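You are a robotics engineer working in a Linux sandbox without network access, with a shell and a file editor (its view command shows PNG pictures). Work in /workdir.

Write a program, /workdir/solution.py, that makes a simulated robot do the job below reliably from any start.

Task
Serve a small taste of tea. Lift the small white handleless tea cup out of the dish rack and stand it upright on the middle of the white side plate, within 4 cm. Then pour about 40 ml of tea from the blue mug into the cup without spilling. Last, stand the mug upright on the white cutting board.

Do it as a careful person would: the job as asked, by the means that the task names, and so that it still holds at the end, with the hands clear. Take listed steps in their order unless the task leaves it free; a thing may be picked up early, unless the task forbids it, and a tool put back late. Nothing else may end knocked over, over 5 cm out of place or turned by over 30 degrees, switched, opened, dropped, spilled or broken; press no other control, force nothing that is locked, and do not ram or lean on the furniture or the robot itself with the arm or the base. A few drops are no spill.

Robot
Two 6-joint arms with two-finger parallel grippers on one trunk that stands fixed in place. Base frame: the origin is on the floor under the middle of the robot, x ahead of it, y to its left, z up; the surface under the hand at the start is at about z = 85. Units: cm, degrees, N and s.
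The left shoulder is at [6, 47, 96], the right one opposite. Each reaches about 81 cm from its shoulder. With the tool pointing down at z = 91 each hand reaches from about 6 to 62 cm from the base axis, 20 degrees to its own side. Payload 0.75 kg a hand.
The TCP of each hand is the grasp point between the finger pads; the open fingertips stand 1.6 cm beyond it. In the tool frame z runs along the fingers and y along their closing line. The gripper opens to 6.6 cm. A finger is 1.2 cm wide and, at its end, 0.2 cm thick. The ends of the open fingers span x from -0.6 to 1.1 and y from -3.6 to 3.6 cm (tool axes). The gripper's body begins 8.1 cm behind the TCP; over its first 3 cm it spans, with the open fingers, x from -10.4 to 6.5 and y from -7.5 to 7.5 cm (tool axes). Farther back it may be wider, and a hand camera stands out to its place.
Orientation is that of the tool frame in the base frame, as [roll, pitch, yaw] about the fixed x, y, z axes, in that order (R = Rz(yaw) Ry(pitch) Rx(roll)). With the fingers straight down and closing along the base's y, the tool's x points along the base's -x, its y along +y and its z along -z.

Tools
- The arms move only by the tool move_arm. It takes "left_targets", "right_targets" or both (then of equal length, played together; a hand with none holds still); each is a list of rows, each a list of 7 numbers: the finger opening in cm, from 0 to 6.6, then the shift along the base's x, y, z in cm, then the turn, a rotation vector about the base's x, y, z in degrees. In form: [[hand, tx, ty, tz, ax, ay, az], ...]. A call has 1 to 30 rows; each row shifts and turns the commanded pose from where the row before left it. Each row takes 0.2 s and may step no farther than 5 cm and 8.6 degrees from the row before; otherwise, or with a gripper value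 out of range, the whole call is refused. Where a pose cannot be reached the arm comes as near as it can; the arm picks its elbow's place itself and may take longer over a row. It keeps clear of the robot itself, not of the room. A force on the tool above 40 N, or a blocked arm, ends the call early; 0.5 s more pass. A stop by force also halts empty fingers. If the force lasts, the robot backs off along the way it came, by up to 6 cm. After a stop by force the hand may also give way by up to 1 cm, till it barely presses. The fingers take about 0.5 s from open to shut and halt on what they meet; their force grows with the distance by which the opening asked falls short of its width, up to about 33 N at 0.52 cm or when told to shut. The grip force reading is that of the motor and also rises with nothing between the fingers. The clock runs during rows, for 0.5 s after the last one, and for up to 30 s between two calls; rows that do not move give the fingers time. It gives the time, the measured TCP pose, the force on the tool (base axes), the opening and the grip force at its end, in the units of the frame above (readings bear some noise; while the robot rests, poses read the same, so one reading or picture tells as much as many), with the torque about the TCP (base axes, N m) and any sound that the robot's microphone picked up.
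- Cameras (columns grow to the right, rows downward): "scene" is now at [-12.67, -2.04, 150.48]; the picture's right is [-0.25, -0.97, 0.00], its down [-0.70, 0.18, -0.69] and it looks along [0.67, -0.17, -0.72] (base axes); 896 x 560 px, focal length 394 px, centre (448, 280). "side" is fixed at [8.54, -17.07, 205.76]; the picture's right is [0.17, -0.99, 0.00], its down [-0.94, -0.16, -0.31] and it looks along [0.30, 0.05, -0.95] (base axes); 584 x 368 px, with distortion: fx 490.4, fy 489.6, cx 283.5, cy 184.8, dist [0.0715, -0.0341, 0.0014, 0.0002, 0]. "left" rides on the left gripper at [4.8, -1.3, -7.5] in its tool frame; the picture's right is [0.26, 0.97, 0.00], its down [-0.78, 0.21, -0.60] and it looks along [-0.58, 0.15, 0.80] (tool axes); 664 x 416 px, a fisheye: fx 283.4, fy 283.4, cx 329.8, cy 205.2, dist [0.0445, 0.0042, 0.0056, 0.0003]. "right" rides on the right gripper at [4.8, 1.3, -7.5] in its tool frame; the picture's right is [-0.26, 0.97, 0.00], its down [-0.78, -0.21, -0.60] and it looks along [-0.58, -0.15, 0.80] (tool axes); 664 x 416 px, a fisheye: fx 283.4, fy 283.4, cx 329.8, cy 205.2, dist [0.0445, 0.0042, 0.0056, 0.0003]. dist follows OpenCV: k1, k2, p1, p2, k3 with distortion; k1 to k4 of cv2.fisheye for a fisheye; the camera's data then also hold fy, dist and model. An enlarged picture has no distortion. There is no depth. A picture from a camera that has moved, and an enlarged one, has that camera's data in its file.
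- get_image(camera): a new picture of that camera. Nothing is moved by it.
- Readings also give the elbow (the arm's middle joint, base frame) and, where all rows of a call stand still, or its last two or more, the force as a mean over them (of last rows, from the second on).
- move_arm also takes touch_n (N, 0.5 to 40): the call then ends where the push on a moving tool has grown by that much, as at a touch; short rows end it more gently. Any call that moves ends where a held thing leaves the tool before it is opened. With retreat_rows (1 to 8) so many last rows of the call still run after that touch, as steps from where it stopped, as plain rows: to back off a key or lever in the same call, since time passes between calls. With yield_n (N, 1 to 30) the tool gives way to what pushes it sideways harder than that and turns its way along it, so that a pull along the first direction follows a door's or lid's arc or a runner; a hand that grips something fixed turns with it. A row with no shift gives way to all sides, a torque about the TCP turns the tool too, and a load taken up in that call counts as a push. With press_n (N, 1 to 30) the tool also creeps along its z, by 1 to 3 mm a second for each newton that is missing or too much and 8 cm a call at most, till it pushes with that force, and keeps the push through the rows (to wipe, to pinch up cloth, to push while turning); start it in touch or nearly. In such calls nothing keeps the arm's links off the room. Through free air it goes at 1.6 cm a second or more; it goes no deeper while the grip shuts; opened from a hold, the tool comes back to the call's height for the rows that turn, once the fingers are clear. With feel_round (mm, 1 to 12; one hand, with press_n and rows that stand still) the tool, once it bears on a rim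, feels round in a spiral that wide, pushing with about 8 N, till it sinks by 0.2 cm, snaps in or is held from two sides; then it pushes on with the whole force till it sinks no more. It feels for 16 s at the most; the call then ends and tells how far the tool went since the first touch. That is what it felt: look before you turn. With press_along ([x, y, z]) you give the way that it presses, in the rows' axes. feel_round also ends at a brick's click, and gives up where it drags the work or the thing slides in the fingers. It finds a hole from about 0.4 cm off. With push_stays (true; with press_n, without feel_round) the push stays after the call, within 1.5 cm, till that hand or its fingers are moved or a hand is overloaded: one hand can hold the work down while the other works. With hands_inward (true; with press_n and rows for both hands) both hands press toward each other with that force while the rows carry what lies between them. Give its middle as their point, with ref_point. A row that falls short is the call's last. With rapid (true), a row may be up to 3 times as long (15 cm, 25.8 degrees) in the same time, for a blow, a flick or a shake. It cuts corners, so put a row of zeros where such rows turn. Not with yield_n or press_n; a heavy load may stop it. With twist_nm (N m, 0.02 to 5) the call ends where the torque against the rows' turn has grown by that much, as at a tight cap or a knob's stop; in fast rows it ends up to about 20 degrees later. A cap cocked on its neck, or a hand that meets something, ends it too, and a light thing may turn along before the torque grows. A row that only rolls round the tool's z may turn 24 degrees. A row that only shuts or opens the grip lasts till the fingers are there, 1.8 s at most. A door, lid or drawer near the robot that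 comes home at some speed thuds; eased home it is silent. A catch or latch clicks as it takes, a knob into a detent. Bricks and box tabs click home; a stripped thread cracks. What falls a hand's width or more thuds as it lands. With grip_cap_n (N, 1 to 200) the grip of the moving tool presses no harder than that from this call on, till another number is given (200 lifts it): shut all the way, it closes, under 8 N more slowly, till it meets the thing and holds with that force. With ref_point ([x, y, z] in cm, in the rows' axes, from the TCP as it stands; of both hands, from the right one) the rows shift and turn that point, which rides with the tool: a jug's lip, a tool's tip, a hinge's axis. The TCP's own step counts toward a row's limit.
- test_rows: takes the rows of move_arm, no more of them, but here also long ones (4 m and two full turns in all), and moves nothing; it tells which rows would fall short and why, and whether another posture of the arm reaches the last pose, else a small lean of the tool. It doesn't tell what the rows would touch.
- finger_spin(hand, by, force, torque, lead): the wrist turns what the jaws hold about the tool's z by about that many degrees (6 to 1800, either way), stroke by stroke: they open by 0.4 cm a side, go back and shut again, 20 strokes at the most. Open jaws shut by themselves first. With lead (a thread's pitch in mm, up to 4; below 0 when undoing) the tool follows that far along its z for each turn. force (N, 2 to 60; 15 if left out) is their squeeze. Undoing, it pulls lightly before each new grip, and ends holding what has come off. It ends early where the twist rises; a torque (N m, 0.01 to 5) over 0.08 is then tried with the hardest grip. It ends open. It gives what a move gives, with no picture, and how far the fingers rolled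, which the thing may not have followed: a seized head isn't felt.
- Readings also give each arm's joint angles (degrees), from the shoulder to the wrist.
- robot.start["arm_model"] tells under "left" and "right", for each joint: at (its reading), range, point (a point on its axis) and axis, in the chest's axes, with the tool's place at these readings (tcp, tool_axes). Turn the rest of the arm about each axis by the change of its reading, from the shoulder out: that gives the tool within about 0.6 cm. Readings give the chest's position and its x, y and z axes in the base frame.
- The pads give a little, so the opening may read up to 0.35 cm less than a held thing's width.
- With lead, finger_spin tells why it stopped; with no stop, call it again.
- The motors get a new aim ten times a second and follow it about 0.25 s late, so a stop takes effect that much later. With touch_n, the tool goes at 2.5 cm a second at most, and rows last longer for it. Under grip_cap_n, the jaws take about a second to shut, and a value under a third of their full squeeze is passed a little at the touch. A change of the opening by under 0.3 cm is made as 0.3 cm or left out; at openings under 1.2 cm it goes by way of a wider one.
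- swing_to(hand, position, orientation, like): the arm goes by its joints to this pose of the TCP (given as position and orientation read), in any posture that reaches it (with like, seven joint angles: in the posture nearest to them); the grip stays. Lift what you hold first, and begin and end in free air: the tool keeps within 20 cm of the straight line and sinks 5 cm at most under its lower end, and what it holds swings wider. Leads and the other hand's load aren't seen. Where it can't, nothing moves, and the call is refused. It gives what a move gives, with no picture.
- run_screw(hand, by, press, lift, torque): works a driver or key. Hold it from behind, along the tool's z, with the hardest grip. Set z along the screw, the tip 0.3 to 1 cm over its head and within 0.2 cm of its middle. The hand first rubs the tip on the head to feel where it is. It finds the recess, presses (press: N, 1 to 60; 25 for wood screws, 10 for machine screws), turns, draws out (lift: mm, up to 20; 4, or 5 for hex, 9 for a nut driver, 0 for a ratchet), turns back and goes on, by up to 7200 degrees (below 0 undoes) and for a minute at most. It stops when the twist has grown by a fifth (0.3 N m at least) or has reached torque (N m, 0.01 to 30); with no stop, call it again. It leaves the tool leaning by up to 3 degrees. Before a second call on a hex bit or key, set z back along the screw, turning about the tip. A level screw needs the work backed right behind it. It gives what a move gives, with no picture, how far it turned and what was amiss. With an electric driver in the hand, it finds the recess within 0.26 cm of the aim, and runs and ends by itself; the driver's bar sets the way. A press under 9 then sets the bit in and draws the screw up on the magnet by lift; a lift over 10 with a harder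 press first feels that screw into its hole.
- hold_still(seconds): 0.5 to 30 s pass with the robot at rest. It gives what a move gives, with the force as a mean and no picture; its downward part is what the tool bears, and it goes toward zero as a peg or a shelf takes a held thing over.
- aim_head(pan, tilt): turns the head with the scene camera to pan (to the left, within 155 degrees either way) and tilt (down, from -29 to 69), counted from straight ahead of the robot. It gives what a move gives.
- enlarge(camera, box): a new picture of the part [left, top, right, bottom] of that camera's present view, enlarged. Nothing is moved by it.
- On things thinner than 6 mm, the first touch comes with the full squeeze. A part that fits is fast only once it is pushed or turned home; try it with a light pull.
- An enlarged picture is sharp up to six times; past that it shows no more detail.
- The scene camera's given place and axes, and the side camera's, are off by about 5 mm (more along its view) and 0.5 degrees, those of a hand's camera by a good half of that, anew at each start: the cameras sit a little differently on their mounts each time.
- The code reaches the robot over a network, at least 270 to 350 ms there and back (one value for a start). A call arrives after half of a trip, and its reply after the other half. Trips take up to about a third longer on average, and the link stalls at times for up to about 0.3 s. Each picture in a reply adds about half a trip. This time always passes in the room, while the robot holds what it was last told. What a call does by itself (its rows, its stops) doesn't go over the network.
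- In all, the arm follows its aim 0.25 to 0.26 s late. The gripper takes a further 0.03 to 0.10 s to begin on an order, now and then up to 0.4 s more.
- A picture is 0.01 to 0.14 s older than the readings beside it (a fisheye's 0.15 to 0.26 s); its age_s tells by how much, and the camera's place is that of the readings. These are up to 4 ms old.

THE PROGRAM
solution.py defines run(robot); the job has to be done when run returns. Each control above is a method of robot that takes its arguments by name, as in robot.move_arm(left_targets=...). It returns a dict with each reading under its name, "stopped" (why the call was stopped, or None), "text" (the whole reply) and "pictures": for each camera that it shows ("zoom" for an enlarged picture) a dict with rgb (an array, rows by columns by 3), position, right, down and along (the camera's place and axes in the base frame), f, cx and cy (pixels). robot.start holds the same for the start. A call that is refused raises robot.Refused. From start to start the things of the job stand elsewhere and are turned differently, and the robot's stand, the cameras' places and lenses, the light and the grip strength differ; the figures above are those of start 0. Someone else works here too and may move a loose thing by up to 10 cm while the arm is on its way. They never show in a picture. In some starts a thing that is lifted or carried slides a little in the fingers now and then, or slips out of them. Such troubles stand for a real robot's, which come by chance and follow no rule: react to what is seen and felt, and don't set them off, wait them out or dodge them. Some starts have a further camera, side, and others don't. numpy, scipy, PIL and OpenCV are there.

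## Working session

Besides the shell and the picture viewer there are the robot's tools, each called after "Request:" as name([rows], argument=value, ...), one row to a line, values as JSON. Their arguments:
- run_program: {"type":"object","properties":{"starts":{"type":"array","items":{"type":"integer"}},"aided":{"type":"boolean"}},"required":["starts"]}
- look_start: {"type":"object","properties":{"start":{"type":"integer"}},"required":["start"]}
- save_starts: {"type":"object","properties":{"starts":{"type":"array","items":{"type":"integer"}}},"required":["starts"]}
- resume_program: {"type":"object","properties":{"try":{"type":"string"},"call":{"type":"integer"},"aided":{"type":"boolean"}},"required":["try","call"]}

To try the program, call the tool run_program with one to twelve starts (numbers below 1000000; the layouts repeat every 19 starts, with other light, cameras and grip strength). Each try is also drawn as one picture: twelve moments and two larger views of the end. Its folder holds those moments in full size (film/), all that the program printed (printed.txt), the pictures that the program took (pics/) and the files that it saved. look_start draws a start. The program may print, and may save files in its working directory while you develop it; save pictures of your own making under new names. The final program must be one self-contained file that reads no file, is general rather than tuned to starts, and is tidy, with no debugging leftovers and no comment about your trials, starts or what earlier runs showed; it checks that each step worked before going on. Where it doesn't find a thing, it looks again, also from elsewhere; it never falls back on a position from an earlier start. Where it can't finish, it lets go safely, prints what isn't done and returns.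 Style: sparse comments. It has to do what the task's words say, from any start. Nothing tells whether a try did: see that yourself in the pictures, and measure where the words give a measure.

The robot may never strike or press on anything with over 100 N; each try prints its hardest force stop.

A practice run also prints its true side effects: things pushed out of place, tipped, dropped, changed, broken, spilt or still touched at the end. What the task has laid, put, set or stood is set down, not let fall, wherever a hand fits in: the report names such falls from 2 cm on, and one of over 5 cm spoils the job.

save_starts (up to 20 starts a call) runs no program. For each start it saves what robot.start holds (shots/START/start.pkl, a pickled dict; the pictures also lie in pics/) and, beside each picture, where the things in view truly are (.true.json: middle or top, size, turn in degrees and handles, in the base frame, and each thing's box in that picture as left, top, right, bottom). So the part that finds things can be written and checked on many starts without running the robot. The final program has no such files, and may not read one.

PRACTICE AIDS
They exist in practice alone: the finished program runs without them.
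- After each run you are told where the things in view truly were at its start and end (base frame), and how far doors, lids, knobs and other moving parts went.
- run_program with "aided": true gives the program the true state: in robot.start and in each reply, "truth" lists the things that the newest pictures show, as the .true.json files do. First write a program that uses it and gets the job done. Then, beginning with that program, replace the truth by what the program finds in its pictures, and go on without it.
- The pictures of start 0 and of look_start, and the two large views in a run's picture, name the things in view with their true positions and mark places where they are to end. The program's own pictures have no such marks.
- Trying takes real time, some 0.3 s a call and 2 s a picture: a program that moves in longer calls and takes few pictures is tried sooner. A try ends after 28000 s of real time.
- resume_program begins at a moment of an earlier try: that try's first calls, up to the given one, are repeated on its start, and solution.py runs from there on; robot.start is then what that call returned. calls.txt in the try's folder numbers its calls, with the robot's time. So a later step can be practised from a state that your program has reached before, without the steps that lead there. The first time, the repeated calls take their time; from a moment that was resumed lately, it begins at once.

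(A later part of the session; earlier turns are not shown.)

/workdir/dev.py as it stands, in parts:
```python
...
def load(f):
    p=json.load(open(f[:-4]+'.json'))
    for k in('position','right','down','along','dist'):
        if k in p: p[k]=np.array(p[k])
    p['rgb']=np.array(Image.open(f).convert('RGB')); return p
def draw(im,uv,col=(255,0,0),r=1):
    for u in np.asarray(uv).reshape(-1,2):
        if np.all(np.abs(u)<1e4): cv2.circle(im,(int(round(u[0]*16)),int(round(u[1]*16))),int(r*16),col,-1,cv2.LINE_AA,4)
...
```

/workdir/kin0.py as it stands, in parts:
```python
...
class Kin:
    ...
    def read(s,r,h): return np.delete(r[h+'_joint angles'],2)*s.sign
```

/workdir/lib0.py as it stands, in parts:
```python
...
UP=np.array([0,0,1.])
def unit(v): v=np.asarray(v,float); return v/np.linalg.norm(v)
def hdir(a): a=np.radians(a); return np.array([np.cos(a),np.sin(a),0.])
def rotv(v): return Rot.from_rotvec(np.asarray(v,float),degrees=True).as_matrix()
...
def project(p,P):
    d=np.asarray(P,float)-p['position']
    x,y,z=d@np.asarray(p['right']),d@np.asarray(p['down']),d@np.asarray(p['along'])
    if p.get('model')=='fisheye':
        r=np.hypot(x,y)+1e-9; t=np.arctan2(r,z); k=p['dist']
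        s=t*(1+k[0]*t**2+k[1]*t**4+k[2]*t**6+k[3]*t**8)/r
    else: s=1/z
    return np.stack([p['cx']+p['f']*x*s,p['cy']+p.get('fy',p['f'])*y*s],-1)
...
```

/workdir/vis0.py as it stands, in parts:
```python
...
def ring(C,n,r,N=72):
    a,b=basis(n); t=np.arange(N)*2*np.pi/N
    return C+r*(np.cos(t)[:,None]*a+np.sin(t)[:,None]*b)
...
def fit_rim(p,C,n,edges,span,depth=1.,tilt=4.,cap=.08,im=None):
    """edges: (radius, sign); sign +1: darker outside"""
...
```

View /workdir/pics/a.png

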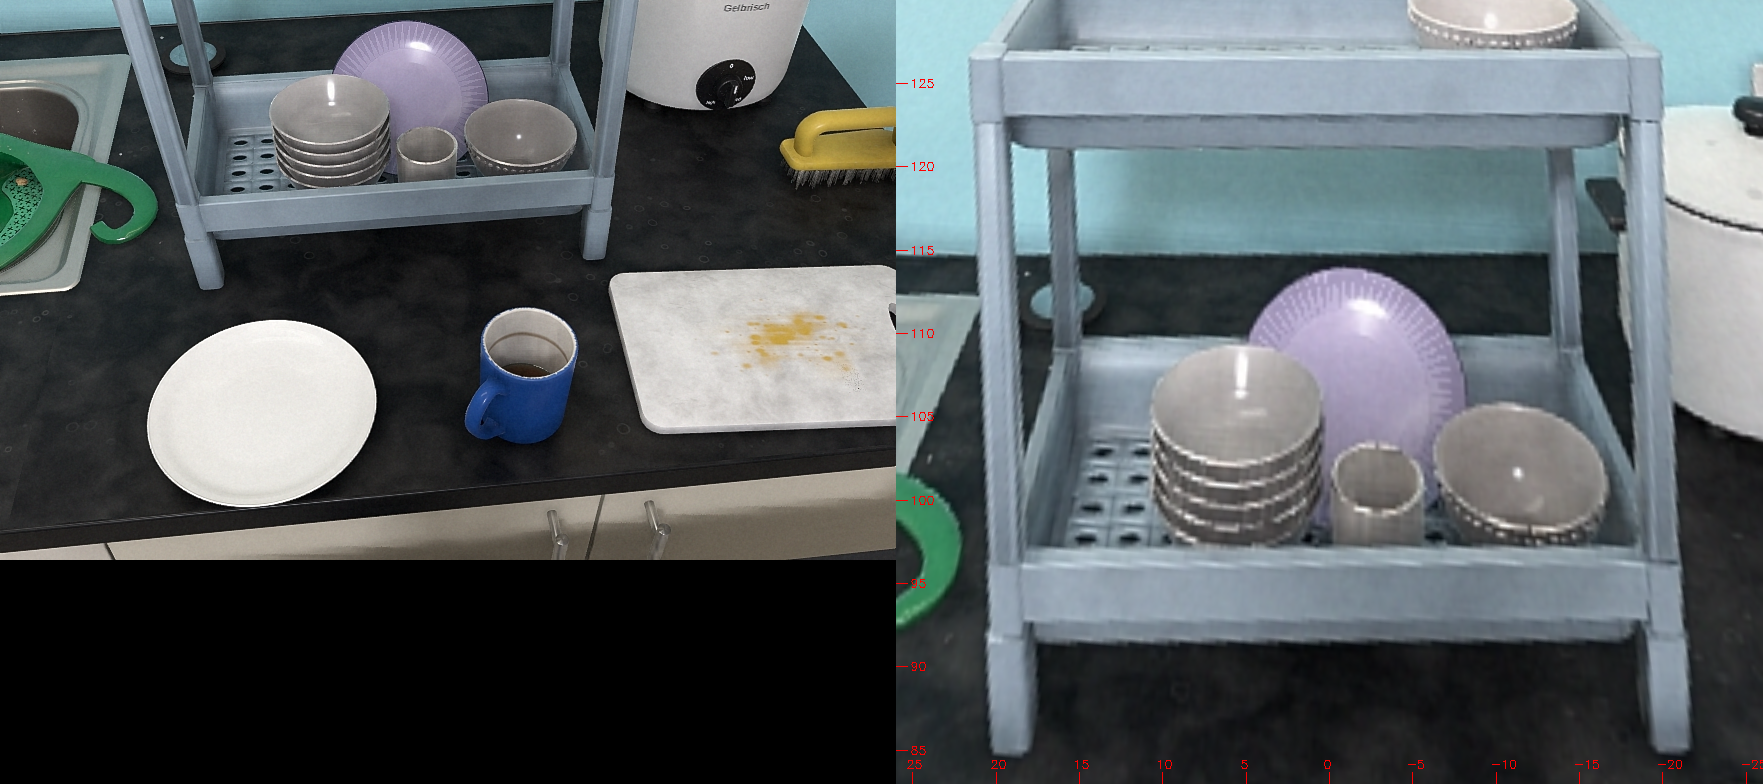

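```bash
cd /workdir; cat > t.py <<'EOF'
exec(open('lib0.py').read()+open('kin0.py').read()+open('vis0.py').read()+open('dev.py').read())
P='runs/010_start0/pics/'
c=np.array([35.6,8.9,92.6]); ov=[]
def blue(p):
    f=p['rgb'].astype(np.float32); return np.log((f[...,0]+25)/(f[...,2]+25))
for k,cen,yaw,tilt in((101,[39,2,95.1],19,51),(106,[39,2,94.9],19,54),(110,[38.9,2,95.3],19,57),(114,[39,2.1,95.3],19,60),(119,[38.7,2,95.4],18,63),(123,[38.7,2.2,95.7],18,65)):
    p=load(P+f'{k}_zoom.png'); C,n,q=fit_rim(p,[36.4,8.5,91.9],UP,[(2.8,-1)],1,2,.01)
    nm=hdir(105)*np.sin(np.radians(tilt))+UP*np.cos(np.radians(tilt)); m=np.array(cen)-1.9*hdir(yaw)+4.75*nm
    m2,n2,q2=fit_rim(p,m+C-c+[.5,.5,-.5],rotv([3,0,0])@nm,[(3.82,1)],1.5,1.5,5,im=blue(p))
    lip=lambda m,n:m+3.9*unit(-UP+n*n[2])
    print(tilt,round(np.degrees(np.arccos(n2[2])),1),round(np.degrees(np.arctan2(n2[1],n2[0])),1),round(q2,2),lip(m,nm)-c,lip(m2,n2)-C)
    im=p['rgb'].copy(); draw(im,project(p,ring(m2,n2,3.82,48)),r=1.5); ov.append(im[:380,420:860])
Image.fromarray(np.hstack([ov[0],ov[2],ov[4]])).save('pics/a.png')
EOF
python3 t.py
```

```text
51 51.4 106.2 0.55 [ 0.01 -1.58  2.46] [-0.2  -1.53  2.58]
54 52.2 106.7 0.4 [ 0.02 -1.59  1.94] [ 0.51 -1.47  1.27]
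57 54.5 106.0 0.37 [-0.08 -1.62  2.02] [ 0.56 -1.44  1.27]
60 60.5 105.7 0.55 [ 0.03 -1.56  1.7 ] [-0.67 -1.63  2.57]
63 63.0 105.1 0.52 [-0.26 -1.69  1.48] [-0.63 -1.63  2.14]
65 63.2 106.0 0.38 [-0.25 -1.54  1.57] [ 0.61 -1.37  0.53]
```

View /workdir/pics/a.png

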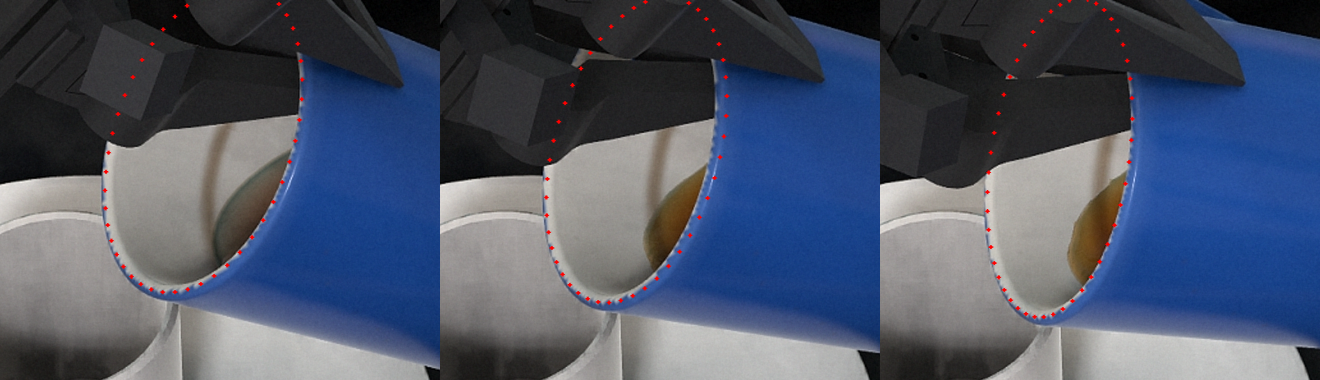

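```bash
cd /workdir; ls; wc -l *.py; ls runs | tail -30
```

```text
arm1.py
dev.py
e1.py
e10.py
e2.py
e3.py
e4.py
e5.py
e6.py
e7.py
e8.py
e9.py
kin0.py
lev.py
lib0.py
mont.py
pics
pour_run.sh
pourpics.py
runs
shots
solution.py
start0
t.py
tab.py
vis0.py
   53 arm1.py
   19 dev.py
   16 e1.py
   17 e10.py
   40 e2.py
   20 e3.py
   41 e4.py
   33 e5.py
   24 e6.py
   15 e7.py
   10 e8.py
   21 e9.py
   26 kin0.py
    6 lev.py
   59 lib0.py
   14 mont.py
   11 pourpics.py
  102 solution.py
   13 t.py
   16 tab.py
   69 vis0.py
  625 total
006_start0
006_start1
006_start2
007_start0
008_start0
009_start0
010_start0
011_start0
012_start0
012_start1
012_start10
012_start11
012_start2
012_start3
012_start4
012_start5
012_start6
012_start7
012_start8
012_start9
013_start0
014_start0
015_start0
016_start0
017_start0
018_start0
019_start0
019_start1
019_start14
019_start18
```

```bash
cd /workdir; cat lib0.py kin0.py vis0.py arm1.py lev.py dev.py
```

```text
import numpy as np, cv2, pickle
from scipy.spatial.transform import Rotation as Rot
np.set_printoptions(precision=2,suppress=True,linewidth=200)
UP=np.array([0,0,1.])
def unit(v): v=np.asarray(v,float); return v/np.linalg.norm(v)
def hdir(a): a=np.radians(a); return np.array([np.cos(a),np.sin(a),0.])
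def rotv(v): return Rot.from_rotvec(np.asarray(v,float),degrees=True).as_matrix()
def logr(R): return Rot.from_matrix(R).as_rotvec(degrees=True)
def aim(az,pitch):
    p=np.radians(pitch); z=hdir(az)*np.cos(p)-UP*np.sin(p); y=hdir(az+90)
    return np.column_stack([np.cross(y,z),y,z])
def project(p,P):
    d=np.asarray(P,float)-p['position']
    x,y,z=d@np.asarray(p['right']),d@np.asarray(p['down']),d@np.asarray(p['along'])
    if p.get('model')=='fisheye':
        r=np.hypot(x,y)+1e-9; t=np.arctan2(r,z); k=p['dist']
        s=t*(1+k[0]*t**2+k[1]*t**4+k[2]*t**6+k[3]*t**8)/r
    else: s=1/z
    return np.stack([p['cx']+p['f']*x*s,p['cy']+p.get('fy',p['f'])*y*s],-1)
class Bot:
    def __init__(s,robot):
        s.r=robot; s.last=dict(robot.start); s.grip={h:s.last[h+'_opening'] for h in('left','right')}
        s.grip={h:min(6.6,max(0,g)) for h,g in s.grip.items()}
        s.cmd={h:list(s.pose(h)) for h in('left','right')}
    def upd(s,r): s.last.update(r); return r
    def pose(s,h): return np.array(s.last[h+'_position']),Rot.from_euler('xyz',s.last[h+'_orientation'],degrees=True).as_matrix()
    def rows(s,h,rows,**k):
        for q in rows: s.cmd[h]=[s.cmd[h][0]+q[1:4],rotv(q[4:7])@s.cmd[h][1]]
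        for i in range(0,len(rows),30):
            r=s.upd(s.r.move_arm(**{h+'_targets':[[float(x) for x in q] for q in rows[i:i+30]]},**k))
            if r['stopped']: print('STOP',r['stopped']); return r
        return r
    def go(s,h,P=None,R=None,grip=None,v=3.,w=7.,fix=0,tag='',**k):
        if grip is not None: s.grip[h]=grip
        P0,R0=s.pose(h)
        P=P0 if P is None else np.array(P,float); R=R0 if R is None else R
        for it in range(fix+1):
            P0,R0=s.pose(h); d=P-P0; a=logr(R@R0.T)
            n=max(1,int(np.ceil(max(np.linalg.norm(d)/v,np.linalg.norm(a)/w))))
            r=s.rows(h,[[s.grip[h],*(d/n),*(a/n)]]*n+[[s.grip[h],0,0,0,0,0,0]],**k)
            P1,R1=s.pose(h)
            print(f"{tag} t={r['time']} {h} at",P1,'err',P1-P,'lag',P1-s.cmd[h][0],logr(R1@s.cmd[h][1].T).round(1),'F',r[h+'_wrist_force'],'q',np.delete(r[h+'_joint angles'],2).round().astype(int),'open',r[h+'_opening'],r[h+'_finger_force'])
            if r['stopped']: break
        return r
    def hand(s,h,g,n=3,**k):
        s.grip[h]=g; r=s.rows(h,[[g,0,0,0,0,0,0]]*n,**k); print('grip',r[h+'_opening'],r[h+'_finger_force'],r[h+'_wrist_force'],s.pose(h)[0]); return r
    def pic(s,c):
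        r=s.r.get_image(camera=c); s.last['truth']=r.get('truth'); return r['pictures'][c]
    def zoom(s,c,p,P,rad):
        uv=project(p,P); w=p['f']*rad/np.linalg.norm(np.asarray(P)-p['position'])
        H,W=p['rgb'].shape[:2]
        box=[max(0,int(uv[0]-w)),max(0,int(uv[1]-w)),min(W,int(uv[0]+w)),min(H,int(uv[1]+w))]
        r=s.r.enlarge(camera=c,box=box); s.last['truth']=r.get('truth'); return r['pictures']['zoom']
    def T(s,n):
        for t in s.last['truth']:
            if t['name']==n: return t
    def tr(s,n,tag=''):
        t=s.T(n)
        print('   TRUE',tag,n,None if t is None else (t['centre'],t['yaw'],t['tilt'],t['foot_top_z']))
def ry(a): a=np.radians(a); c,s=np.cos(a),np.sin(a); return np.array([[c,0,s],[0,1,0],[-s,0,c]])
def rz(a): a=np.radians(a); c,s=np.cos(a),np.sin(a); return np.array([[c,-s,0],[s,c,0],[0,0,1]])
def wrap(a): return (a+180)%360-180
class Kin:
    def __init__(s,start,h):
        m=start['arm_model'][h]; p=np.array(m['point']); s.S=p[1]+start['chest position']
        s.sg=np.sign(m['axis'][0][2]); s.sign=np.array([s.sg,1,1,s.sg,1,s.sg])
        s.L=[np.linalg.norm(p[3]-p[1]),np.linalg.norm(p[5]-p[3]),np.linalg.norm(m['tcp']-p[5])]
        u=p[3]-p[1]; s.bend=np.degrees(np.arctan2(u@hdir(s.sg*m['at'][0]),u[2]))-m['at'][1]
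    def fk(s,q):
        A=rz(q[0]); F=A@ry(q[1]+q[2]); R=F@rz(q[3])@ry(q[4])@rz(q[5])
        return s.S+s.L[0]*(A@ry(q[1]+s.bend))[:,2]+s.L[1]*F[:,2]+s.L[2]*R[:,2],R
    def ik(s,P,R,near=None):
        w=P-s.L[2]*R[:,2]-s.S; d=np.linalg.norm(w); a,b=s.L[:2]
        c=(d*d-a*a-b*b)/(2*a*b)
        if c>1: return None
        e=np.arccos(c); q1=np.degrees(np.arctan2(w[1],w[0]))
        up=np.degrees(np.arctan2(np.hypot(w[0],w[1]),w[2])-np.arctan2(b*np.sin(e),a+b*np.cos(e)))
        q2=up-s.bend; q3=np.degrees(e)+s.bend
        M=(rz(q1)@ry(q2+q3)).T@R
        q5=np.degrees(np.arccos(np.clip(M[2,2],-1,1))); q4=np.degrees(np.arctan2(M[1,2],M[0,2])); q6=np.degrees(np.arctan2(M[2,1],-M[2,0]))
        sols=[np.array([q1,q2,q3,q4,q5,q6]),np.array([q1,q2,q3,q4+180,-q5,q6+180])]
        near=np.zeros(6)+[0,0,0,0,45,0] if near is None else near
        sols=[near+wrap(q-near) for q in sols]
        return min(sols,key=lambda q:np.abs(q-near).sum())
    def read(s,r,h): return np.delete(r[h+'_joint angles'],2)*s.sign
from scipy.optimize import least_squares
def basis(n):
    a=unit(np.cross(n,[0.13,0.99,0.05]) if abs(n[1])<.9 else np.cross(n,[0,0,1.])); return a,np.cross(n,a)
def ring(C,n,r,N=72):
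    a,b=basis(n); t=np.arange(N)*2*np.pi/N
    return C+r*(np.cos(t)[:,None]*a+np.sin(t)[:,None]*b)
def sample(im,uv):
    sh=uv.shape[:-1]; q=uv.reshape(-1,2).astype(np.float32); n=len(q); pad=(-n)%1024
    q=np.concatenate([q,np.zeros((pad,2),np.float32)]).reshape(-1,1024,2)
    o=cv2.remap(im,q,None,cv2.INTER_LINEAR,borderMode=cv2.BORDER_REPLICATE)
    return o.reshape((-1,)+im.shape[2:])[:n].reshape(sh+im.shape[2:])
def outline(p,C,n,r,N=72):
    uv=project(p,ring(C,n,r,N)); t=np.roll(uv,-1,0)-np.roll(uv,1,0)
    nn=np.c_[t[:,1],-t[:,0]]; nn/=np.linalg.norm(nn,axis=1,keepdims=True)+1e-9
    if np.sum(nn*(uv-uv.mean(0)))<0: nn=-nn
    return uv,nn
def whiteness(p):
    w=p['rgb'].astype(np.float32).min(2)
    return np.log(w+25)
def slopes(im,sig):
    g=cv2.GaussianBlur(im,(0,0),sig)
    return np.dstack([cv2.Sobel(g,cv2.CV_32F,1,0),cv2.Sobel(g,cv2.CV_32F,0,1)])*(sig*2.5/8)
def edge_score(G,uv,nn,cap):
    g=sample(G,uv); a=-(g*nn).sum(-1); c=np.abs(g[...,0]*nn[...,1]-g[...,1]*nn[...,0])
    return np.clip((a-1.5*c)/cap,0,1)
def fit_rim(p,C,n,edges,span,depth=1.,tilt=4.,cap=.08,im=None):
    """edges: (radius, sign); sign +1: darker outside"""
    im=whiteness(p) if im is None else im
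    C0=np.array(C,float); n0=unit(n); v=C0-p['position']; D=np.linalg.norm(v); v/=D
    px=np.linalg.norm(project(p,C0+.1*basis(v)[0])-project(p,C0))*10
    G=slopes(im,max(1.,.09*px)); a,b=basis(v)
    st=.12; g=np.arange(-span,span+1e-6,st); best=[]
    J=np.array([project(p,C0+a*.1)-project(p,C0),project(p,C0+b*.1)-project(p,C0)])*10
    S=np.stack(np.meshgrid(g,g),-1).reshape(-1,2); S=S[np.hypot(*S.T)<=span]
    for dz in np.arange(-int(depth/D/.03),int(depth/D/.03)+1)*.03*D:
        sc=0
        for r,sg in edges:
            uv,nn=outline(p,C0+v*dz,n0,r,48)
            sc=sc+edge_score(G,uv[None]+(S@J)[:,None],sg*nn[None],cap).mean(1)
        i=np.argmax(sc); best.append((sc[i],C0+v*dz+(S[i,0]*a+S[i,1]*b)*(1+dz/D)))
    C=max(best,key=lambda t:t[0])[1]
    e1,e2=basis(n0); x=np.r_[C,0,0]
    def pose(x): return x[:3],unit(n0+np.radians(x[3])*e1+np.radians(x[4])*e2)
    G=slopes(im,max(1.,.035*px))
    for reach in (.3,.2,.12,.08):
        s=np.linspace(-1,1,25)*max(2.,reach*px); obs=[]
        for r,sg in edges:
            uv,nn=outline(p,*pose(x),r,120)
            g=sample(G,uv[:,None]+s[None,:,None]*nn[:,None]); al=-sg*(g*nn[:,None]).sum(-1)
            cr=np.abs(g[...,0]*nn[:,None,1]-g[...,1]*nn[:,None,0])
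            pk=(al[:,1:-1]>=al[:,2:])&(al[:,1:-1]>=al[:,:-2])&(al[:,1:-1]>1.5*cr[:,1:-1])
            q=np.where(pk,np.minimum(al[:,1:-1],2*cap),0)*np.exp(-.7*(s[1:-1]/s[-1])**2)
            k=q.argmax(1)+1; i=np.arange(len(k)); l,m,h=al[i,k-1],al[i,k],al[i,k+1]
            off=s[k]+(s[1]-s[0])*np.clip(.5*(l-h)/np.minimum(l-2*m+h,-1e-9),-.5,.5)
            ins=(uv>2).all(1)&(uv<np.array(im.shape[::-1])-3).all(1)
            w=np.clip(q.max(1)/cap,0,1)*(q.max(1)>.25*cap)*ins
            obs.append((r,uv+off[:,None]*nn,nn,w))
        tol=max(.7,.2*reach*px)
        def res(x):
            c,m=pose(x)
            e=np.concatenate([((project(p,ring(c,m,r,120))-t)*nn).sum(1) for r,t,nn,w in obs])/tol
            w=np.concatenate([o[3] for o in obs])
            return np.r_[np.sqrt(w*np.log1p(e*e))*np.sign(e),2*x[3:]/max(tilt,.01),2*((c-C0)@v)/max(depth,.01)]
        x=least_squares(res,x,method='lm',max_nfev=60).x
    C,n=pose(x)
    e=np.concatenate([((project(p,ring(C,n,r,120))-t)*nn).sum(1) for r,t,nn,w in obs]); w=np.concatenate([o[3] for o in obs])
    return C,n,float(np.mean((w>0)*(np.abs(e)<max(1.,.04*px))))
CUP_E=[(3.1,1),(2.82,-1)]
MUG_E=[(3.75,1)]
class Arm(Kin):
    def __init__(s,b,h):
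        Kin.__init__(s,b.r.start,h); s.b=b; s.h=h; s.edge=np.zeros(6); s.gain=np.ones(6); s.grip=6.6
    @property
    def q(s): return s.read(s.b.last,s.h)
    @property
    def pose(s): return s.b.pose(s.h)
    def slack(s,q):
        g=np.hypot(*(s.L[0]*ry(q[1]+s.bend)[:,2]+s.L[1]*ry(q[1]+q[2])[:,2])[:2])/60
        return s.gain*[.12,.25+1.05*g,.35,.15,.15,.15],np.array([0,1.2*g,1.2*g,0,0,0])
    def drive(s,qs,**k):
        q0=s.q; edge=s.edge.copy(); anchor=q0.copy(); rows=[]
        def order(q): h,sag=s.slack(q); return s.fk(q+h*edge-sag)
        P0,R0=order(q0)
        for q in qs:
            m=np.abs(q-anchor)>.13; edge[m]=np.sign(q-anchor)[m]; anchor[m]=q[m]
            P,R=order(q); d=P-P0; a=logr(R@R0.T); n=int(max(np.linalg.norm(d)/4.9,np.linalg.norm(a)/8.5))+1
            rows+=[[s.grip,*(d/n),*(a/n)]]*n; P0,R0=P,R
        r=s.b.rows(s.h,rows+[[s.grip,0,0,0,0,0,0]],**k)
        flip=(edge*s.edge<0)&(np.abs(qs[-1]-q0).max()<12)
        short=(qs[-1]-s.q)*edge
        for j in(1,2):
            if flip[j]: s.gain[j]=np.clip(s.gain[j]+.6*(short[j]-.1)/(2*s.slack(q0)[0][j]/s.gain[j]),.6,1.7)
        s.edge=edge
        return r
    def path(s,poses,v,w):
        P0,R0=s.pose; q=s.q; qs=[]
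        for P,R in poses:
            a=logr(R@R0.T); n=max(1,int(np.ceil(max(np.linalg.norm(P-P0)/v,np.linalg.norm(a)/w))))
            for t in np.arange(1,n+1)/n:
                q=s.ik(P0+(P-P0)*t,rotv(a*t)@R0,q); assert q is not None,'reach'; qs.append(q)
            P0,R0=P,R
        return qs
    def go(s,P,R=None,v=2.5,w=6,tol=.25,grip=None,via=(),tag=''):
        if grip is not None: s.grip=grip
        R=s.pose[1] if R is None else R; P=np.array(P,float); es=[]
        for i in range(5):
            r=s.drive(s.path(list(via)+[(P,R)],v,w)); via=()
            e=s.pose[0]-P; es.append(e)
            if r['stopped'] or np.linalg.norm(e)<tol: break
        print(f"{tag} t={r['time']} {s.h} at",s.pose[0],'err',*es,logr(s.pose[1]@R.T).round(1),'gain',s.gain[1:3],'q',s.q.round().astype(int),'open',r[s.h+'_opening'])
        return r
    def hand(s,g): s.grip=g; return s.b.hand(s.h,g)
    def lower(s,most=4,step=.35):
        P,R=s.pose; lag=0
        for i in range(int(most/step)):
            P0=s.pose[0]; r=s.drive([s.ik(np.r_[P[:2],P0[2]-step],R,s.q)])
            d=P0[2]-s.pose[0][2]; print('   down',round(d,2),s.pose[0],r[s.h+'_wrist_force'])
            lag=max(0,lag+step-d-.08)
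            if lag>.5: return True
def pinch(out,lean,flip):
    """tool axes for a pinch at the rim point in direction out"""
    y=hdir(out)*flip; R=np.column_stack([np.cross(y,-UP),y,-UP]); return R@ry(-lean)
def wall_strip(p,C,r,ds,half):
    v=C-p['position']; az=np.arctan2(v[1],v[0])+np.radians(np.linspace(-half,half,81))
    X=C+r*np.stack([np.cos(az),np.sin(az),0*az],-1)[None]-ds[:,None,None]*UP
    t=(C[2]-p['position'][2])/(X[...,2]-p['position'][2]); H=p['position']+(X-p['position'])*t[...,None]
    seen=np.hypot(H[...,0]-C[0],H[...,1]-C[1])<r-.12
    return sample(p['rgb'].astype(np.float32),project(p,X)),seen
import json, numpy as np, cv2
from PIL import Image
def load(f):
    p=json.load(open(f[:-4]+'.json'))
    for k in('position','right','down','along','dist'):
        if k in p: p[k]=np.array(p[k])
    p['rgb']=np.array(Image.open(f).convert('RGB')); return p
def draw(im,uv,col=(255,0,0),r=1):
    for u in np.asarray(uv).reshape(-1,2):
        if np.all(np.abs(u)<1e4): cv2.circle(im,(int(round(u[0]*16)),int(round(u[1]*16))),int(r*16),col,-1,cv2.LINE_AA,4)
def plot(curves,xr,yr,size=(880,420),xs=.5):
    im=np.full((size[1],size[0],3),255,np.uint8)
    X=lambda x:((np.asarray(x)-xr[0])/(xr[1]-xr[0])*size[0]); Y=lambda y:((yr[1]-np.asarray(y))/(yr[1]-yr[0])*size[1])
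    for x in np.arange(np.ceil(xr[0]/xs)*xs,xr[1],xs): cv2.line(im,(int(X(x)),0),(int(X(x)),size[1]),(220,220,220)); cv2.putText(im,f'{x:g}',(int(X(x))+2,size[1]-4),0,.4,(0,0,0))
    for y in np.linspace(*yr,5)[1:-1]: cv2.line(im,(0,int(Y(y))),(size[0],int(Y(y))),(220,220,220)); cv2.putText(im,f'{y:.2g}',(2,int(Y(y))-2),0,.4,(0,0,0))
    cols=[(0,0,0),(255,0,0),(0,160,0),(0,0,255),(255,140,0),(160,0,160),(0,170,170),(130,130,0),(130,130,130),(255,100,200)]
    for k,(x,y) in enumerate(curves):
        ok=np.isfinite(y); cv2.polylines(im,[np.c_[X(x)[ok],Y(y)[ok]].astype(np.int32)],False,cols[k%10],1,cv2.LINE_AA)
    return im
```

```bash
cd /workdir; for f in e4.py e5.py e6.py e7.py e8.py e9.py e10.py pourpics.py tab.py mont.py pour_run.sh; do echo "#### $f"; cat $f; done; ls shots/0 shots/0/pics runs/012_start0 runs/012_start0/pics
```

```text
#### e4.py
CUP='small tea cup'
def run(robot):
    b=Bot(robot); A=Arm(b,'right')
    robot.aim_head(pan=0,tilt=45)
    p=b.pic('scene')
    c=np.array([58,-7.8,96.7]); az=50; R=aim(az,48); z=R[:,2]; X=hdir(0)
    def grasp(c): return c+hdir(az+90)*2.5+hdir(az)*.4-UP*1.2
    G=grasp(c)
    L=c+UP*4.5-hdir(az)*4
    A.go(L,R,via=[(L-X*10+UP*2,R)],tol=.5)
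    q=b.pic('right'); zq=b.zoom('right',q,c,5.5)
    c,n,ql=fit_rim(zq,c,UP,CUP_E,2.5,2,5); print('FIT',c,n*57.3,ql)
    G=grasp(c)
    A.go(G+UP*3.5-hdir(az)*1.2,R,grip=2.6,v=1)
    b.pic('right')
    A.go(G,R,v=.6)
    q=b.pic('right'); b.tr(CUP)
    A.hand(0)
    q=b.pic('right'); b.tr(CUP)
    A.go(G+UP*7.2,R,v=.8)
    q=b.pic('right'); b.zoom('scene',p,c+UP*12,16); b.tr(CUP);b.tr('dish rack')
    A.go(G+UP*7.2-X*11,R,v=1,tol=1)
    q=b.pic('right'); b.tr(CUP)
    c2=np.array([35,9.1,92.6]); az=60; R=aim(az,48)
    G=grasp(c2)
    A.go(G+UP*1.5,R,via=[(G+UP*11,R)],v=2)
    b.pic('right'); b.tr(CUP)
    A.lower(); b.tr(CUP)
    A.go(A.pose[0]+UP*.0,R,tol=1)
    A.hand(2.6); b.tr(CUP)
    A.go(A.pose[0]-hdir(az)*1.5+UP*7,v=1,tol=1); b.tr(CUP)
    # mug
    m=np.array([32.2,-12.5,94.5])-1.9*hdir(132); out=222
    R=pinch(out,0,-1); print(R)
    A.go(m+UP*7,R,via=[(np.array([33,-8,106]),aim(60,70))],grip=6.6,tol=.5)
    q=b.pic('right'); zq=b.zoom('right',q,m,6)
    m,n,ql=fit_rim(zq,m,UP,MUG_E,2.5,2,5); print('FIT',m,n*57.3,ql)
    G=m+hdir(out)*3.65-UP*2
    A.go(G+UP*4.5,R,grip=3); A.go(G,R,v=.8); b.tr('mug'); A.hand(0); b.pic('right'); b.tr('mug')
    A.go(G+UP*3,R,v=.5); b.pic('right'); b.tr('mug')
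    robot.hold_still(seconds=5); b.pic('right'); b.tr('mug')
#### e5.py
CUP='small tea cup'
def take(b,A,m,out,flip,via=()):
    R=pinch(out,0,flip)
    A.go(m+UP*7,R,via=via,grip=6.6,tol=.5)
    q=b.pic(A.h); zq=b.zoom(A.h,q,m,6)
    m,n,ql=fit_rim(zq,m,UP,[(3.8,1)],2.5,2,5); print('FIT',m,n*57.3,ql)
    G=m+hdir(out)*3.65-UP*2.2
    A.go(G+UP*4.5,R,grip=3); A.go(G,R,v=.8); b.tr('mug'); A.hand(0); b.pic(A.h); b.tr('mug')
    A.go(G+UP*2.5,R,v=.5); b.pic(A.h); b.tr('mug')
    return G,R
def run(robot):
    b=Bot(robot); A=Arm(b,'right'); B=Arm(b,'left')
    p=b.pic('scene')
    m=np.array([32.2,-12.5,94.5])-1.9*hdir(132)
    G,R=take(b,A,m,222,-1,[(np.array([33,-8,106]),aim(60,70))])
    m=np.array([30.5,-6,94.5])
    A.go(m+hdir(290)*3.65+UP*.3,pinch(290,0,-1),v=1.5); A.lower(); A.hand(3); b.pic('right'); b.tr('mug')
    A.go(A.pose[0]+UP*8,tol=2); A.go([30,-35,112],aim(20,85),tol=2)
    G,R=take(b,B,m,115,-1,[(np.array([30,15,110]),aim(-10,90))])
    c=np.array([35.6,8.9,92.6]); azp=105
    def pose(th,back,up):
        M=rz(azp)@ry(th); lip=c-hdir(azp)*back+UP*up
        return lip+M@np.array([-7.45,0,-2.2]),M@pinch(180,0,-1)
    B.go(G+UP*5,R,v=1,tol=2)
    m=np.array([33,-2,99.5])
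    B.go(*pose(20,5,6),v=1.5,w=5,via=[(np.array([30,-1,97.5]),pinch(200,0,-1)),(np.array([33,-3.5,97.5]),pinch(250,10,-1))]); b.pic('left'); b.tr('mug')
    B.go(*pose(40,2,5),v=1,w=3); b.pic('left'); b.tr('mug')
    for th in range(50,84,3):
        B.go(*pose(th,.7,1.3+2.4/np.tan(np.radians(th))),v=.5,w=1,tag=str(th),tol=.4)
        b.zoom('scene',p,c+UP*1,7); b.tr('mug')
        q=b.pic('left')
        if th in(59,71,80): b.zoom('left',q,c,4)
    B.go(*pose(40,2,5),v=1,w=3); b.zoom('scene',p,c,7); q=b.pic('left'); b.zoom('left',q,c,4)
#### e6.py
def run(robot):
    b=Bot(robot); B=Arm(b,'left')
    p=b.pic('scene')
    m=np.array([30.4,-6,94.5]); out=115
    R=pinch(out,0,-1); G=m+hdir(out)*3.65-UP*2.2
    B.go(G+UP*6,R,via=[(np.array([30,15,110]),aim(-90,90))],grip=6.6,tol=.5)
    q=b.pic('left'); zq=b.zoom('left',q,m,6)
    m,n,ql=fit_rim(zq,m,UP,[(3.8,1)],2.5,2,5); print('FIT',m,n*57.3,ql)
    G=m+hdir(out)*3.65-UP*2.2
    B.go(G+UP*4.5,R,grip=3); B.go(G,R,v=.8); b.tr('mug'); B.hand(0); b.pic('left'); b.tr('mug')
    B.go(G+UP*4.5,R,v=.5,tol=.5); q=b.pic('left'); b.tr('mug'); b.zoom('left',q,m+UP*4.5,5.5)
    c=np.array([35.6,8.9,92.6]); azp=105
    def pose(th,back,up):
        M=rz(azp)@ry(th); lip=c-hdir(azp)*back+UP*up
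        return lip+M@np.array([-7.45,0,-2.2]),M@pinch(180,0,-1)
    def held(m,out,th=0):
        M=rz(out+180)@ry(th); return np.array(m)+M@np.array([-3.65,0,-2.2]),M@pinch(180,0,-1)
    B.go(*pose(25,4,6),v=1.5,w=5,via=[held([29,-3,99.5],160),held([28,-1,100],200,5),held([30,-1,101],250,15)],tol=.5); b.pic('left'); b.tr('mug')
    B.go(*pose(40,2,5),v=1,w=3); q=b.pic('left'); b.tr('mug'); b.zoom('left',q,c+UP*3,7)
    for th in range(50,84,3):
        B.go(*pose(th,.7,1.3+2.4/np.tan(np.radians(th))),v=.5,w=1,tag=str(th),tol=.4)
        b.zoom('scene',p,c+UP*1,7); b.tr('mug')
        b.zoom('left',q:=b.pic('left'),c+UP,6)
    B.go(*pose(40,2,5),v=1,w=3); b.zoom('scene',p,c,7); q=b.pic('left'); b.zoom('left',q,c,4)
#### e7.py
def run(robot):
    b=Bot(robot); B=Arm(b,'left'); B.grip=0
    p=b.pic('scene')
    c=np.array([35.6,8.9,92.6]); azp=105; cc=c+[.6,1.1,1.0]
    def pose(th,back,up):
        M=rz(azp)@ry(th); lip=cc-hdir(azp)*back+UP*up
        return lip+M@np.array([-7.45,0,-2.2]),M@pinch(180,0,-1)
    f=lambda th:pose(th,-.7,1.+3.8/np.tan(np.radians(th)))
    B.go(*f(50),v=.5,w=1.5); B.go(*f(60),v=.5,w=1); b.pic('left'); b.tr('mug')
    for th in range(61,78):
        r=B.drive(B.path([f(th)],.5,.25)); print(th,r['time'],B.pose[0]-f(th)[0],logr(B.pose[1]@f(th)[1].T))
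        b.zoom('scene',p,c+UP*1,5); b.tr('mug')
        if th%3==0: b.pic('left')
    for i in range(4): robot.hold_still(seconds=1); b.zoom('scene',p,c+UP*1,5)
    B.go(*f(60),v=1,w=3); b.zoom('scene',p,c+UP,5); B.go(*pose(30,4,7),v=1,w=3);  b.zoom('scene',p,c,10); q=b.pic('left')
#### e8.py
import json
def run(robot):
    b=Bot(robot); A=Arm(b,'right'); B=Arm(b,'left')
    A.go([24,-50,110],aim(0,90),v=4,tol=3)
    if B.pose[0][1]<40: B.go([26,47,115],aim(0,90),v=4,tol=3)
    b.upd(robot.aim_head(pan=-6,tilt=45))
    p=b.pic('scene'); T=b.last['truth']; json.dump(T,open('truth.json','w'))
    m=b.T('mug'); m=np.array(m['centre'])-1.9*hdir(m['yaw']); c=np.array(b.T('small tea cup')['centre'])
    b.zoom('scene',p,m+UP,6.5); b.zoom('scene',p,c+UP*3,6)
    robot.enlarge(camera='scene',box=[int(v) for v in np.r_[project(p,[58,30,105]),project(p,[25,-45,85])]])
#### e9.py
def run(robot):
    b=Bot(robot); B=Arm(b,'left'); B.grip=0
    p=b.pic('scene')
    c=np.array([35.6,8.9,92.6]); azp=105; cc=c+[.6,1.1,1.0]
    def pose(th,back,up):
        M=rz(azp)@ry(th); lip=cc-hdir(azp)*back+UP*up
        return lip+M@np.array([-7.45,0,-2.2]),M@pinch(180,0,-1)
    f=lambda th:pose(th,-AHEAD,GAP+(3.1+AHEAD)/np.tan(np.radians(th)))
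    cur=pose(60,-.7,1.+3.8/np.tan(np.radians(60))); th=60
    for seg in PLAN:
        if seg=='p': b.zoom('scene',p,c+UP*.5,6); b.tr('mug',b.last['time']); continue
        if seg=='w': b.pic('left'); continue
        if not isinstance(seg,list): b.upd(robot.hold_still(seconds=seg)); continue
        rows=[]
        for t1,n,ease in seg:
            for i in range(1,n+1):
                u=i/n; u=u-ease*np.sin(2*np.pi*u)/(2*np.pi); P,R=f(th+(t1-th)*u)
                if t1==th==60: P=cur[0]+(P-cur[0])/(n+1-i)
                rows.append([0,*(P-cur[0]),*logr(R@cur[1].T)]); cur=P,R
            th=t1
        r=b.rows('left',rows); print(th,r['time'],B.pose[0]-cur[0],logr(B.pose[1]@cur[1].T),B.q)
#### e10.py
def run(robot):
    b=Bot(robot); rng=np.random.default_rng(int(abs(robot.start['right_position'][1]*100))); log={}
    for h,sg in(('right',-1),('left',1)):
        K=Kin(robot.start,h); L=log[h]=[]; L.append((list(b.cmd[h]),K.read(b.last,h),b.last[h+'_wrist_force']))
        def to(P,R):
            P0,R0=b.cmd[h]; a=logr(R@R0.T); n=int(max(np.linalg.norm(P-P0)/3,np.linalg.norm(a)/7))+1
            b.rows(h,[[6.6,*((P-P0)/n),*(a/n)]]*n+[[6.6,0,0,0,0,0,0]]); L.append((list(b.cmd[h]),K.read(b.last,h),b.last[h+'_wrist_force']))
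        k=0
        while k<9:
            P=np.array([rng.uniform(24,38),sg*rng.uniform(-12,40),rng.uniform(104,112)]); az=np.degrees(np.arctan2(*(P-K.S)[1::-1]))
            R=aim(az+rng.uniform(-30,30),rng.choice([90,90,50]))
            if not(40<np.linalg.norm(P-K.L[2]*R[:,2]-K.S)<58.5) and k%3: continue
            if np.linalg.norm(P-K.L[2]*R[:,2]-K.S)>58.5: continue
            k+=1; to(P,R)
            to(P-UP*4,R); to(P-UP*4-hdir(az)*3+hdir(az+90)*2,R); to(P+UP*1-hdir(az)*3,R@ry(4)@rz(4))
        to(np.array([26,sg*48,114.]),aim(0,90))
    pickle.dump((log,{k:robot.start[k] for k in('arm_model','chest position')}),open('log.pkl','wb'))
#### pourpics.py
import sys,glob
from PIL import Image, ImageDraw
rows=[]
for run in sys.argv[1:]:
    fs=sorted(glob.glob(f'runs/{run}_start*/pics/*zoom.png'))[-6:]
    rows.append((run,fs))
W=Image.new('RGB',(1800,290*len(rows)))
for j,(run,fs) in enumerate(rows):
    for k,f in enumerate(fs):
        W.paste(Image.open(f).crop((250,40,790,560)).resize((300,290),Image.LANCZOS),(k*300,j*290)); ImageDraw.Draw(W).text((k*300+3,j*290+3),run+' '+f[-12:-9],fill=(255,255,0))
W.save('pics/a.png')
#### tab.py
import pickle,json,numpy as np
from PIL import Image
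for i in range(20):
    s=pickle.load(open(f'shots/{i}/start.pkl','rb'))
    T={}
    for c in s['pictures']:
        for t in json.load(open(f'shots/{i}/pics/000_{c}.true.json'))['things']:
            T.setdefault(t['name']+(str(t['centre'][2]>110) if 'bowl' in t['name'] else ''),t)
    print('==',i,list(s['pictures']),'R',s['right_position'],'L',s['left_position'],'head',s['head pan, tilt'],s['pictures']['scene']['position'],s['pictures']['scene']['f'],s['chest position'])
    for n,t in T.items():
        print('   ',n,t.get('centre',t.get('top')),t['size'],t['yaw'],t.get('tilt'),t.get('handles',''))
ims=[Image.open(f'shots/{i}/pics/000_scene.png') for i in range(20)]
for k in range(0,20,4):
    W=Image.new('RGB',(896*2,560*2))
    for j in range(4): W.paste(ims[k+j],((j%2)*896,(j//2)*560))
    W.save(f'pics/m{k}.png')
#### mont.py
import sys
from PIL import Image, ImageDraw
# mont.py out cols width files...
out,cols,w=sys.argv[1],int(sys.argv[2]),int(sys.argv[3]); fs=sys.argv[4:]
ims=[Image.open(f).convert('RGB') for f in fs]
ims=[i.resize((w,int(i.height*w/i.width)),Image.LANCZOS) for i in ims]
rows=[ims[i:i+cols] for i in range(0,len(ims),cols)]
W=Image.new('RGB',(w*cols,sum(max(i.height for i in r) for r in rows)))
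y=0;k=0
for r in rows:
    for j,i in enumerate(r):
        W.paste(i,(j*w,y)); ImageDraw.Draw(W).text((j*w+3,y+3),'/'.join(fs[k].split('/')[-3:]).replace('/pics',''),fill=(255,255,0)); k+=1
    y+=max(i.height for i in r)
W.save(out)
#### pour_run.sh
(cat lib0.py kin0.py vis0.py arm1.py e9.py; echo "$1") > solution.py
runs/012_start0:
calls.txt
film
film.png
pics
printed.txt
solution.py
truth.json

runs/012_start0/pics:
000_left.json
000_left.png
000_right.json
000_right.png
000_scene.json
000_scene.png
000_side.json
000_side.png
003_scene.json
003_scene.png
004_zoom.json
004_zoom.png
005_zoom.json
005_zoom.png
006_zoom.json
006_zoom.png

shots/0:
pics
start.pkl

shots/0/pics:
000_left.json
000_left.png
000_left.true.json
000_right.json
000_right.png
000_right.true.json
000_scene.json
000_scene.png
000_scene.true.json
000_side.json
000_side.png
000_side.true.json
```

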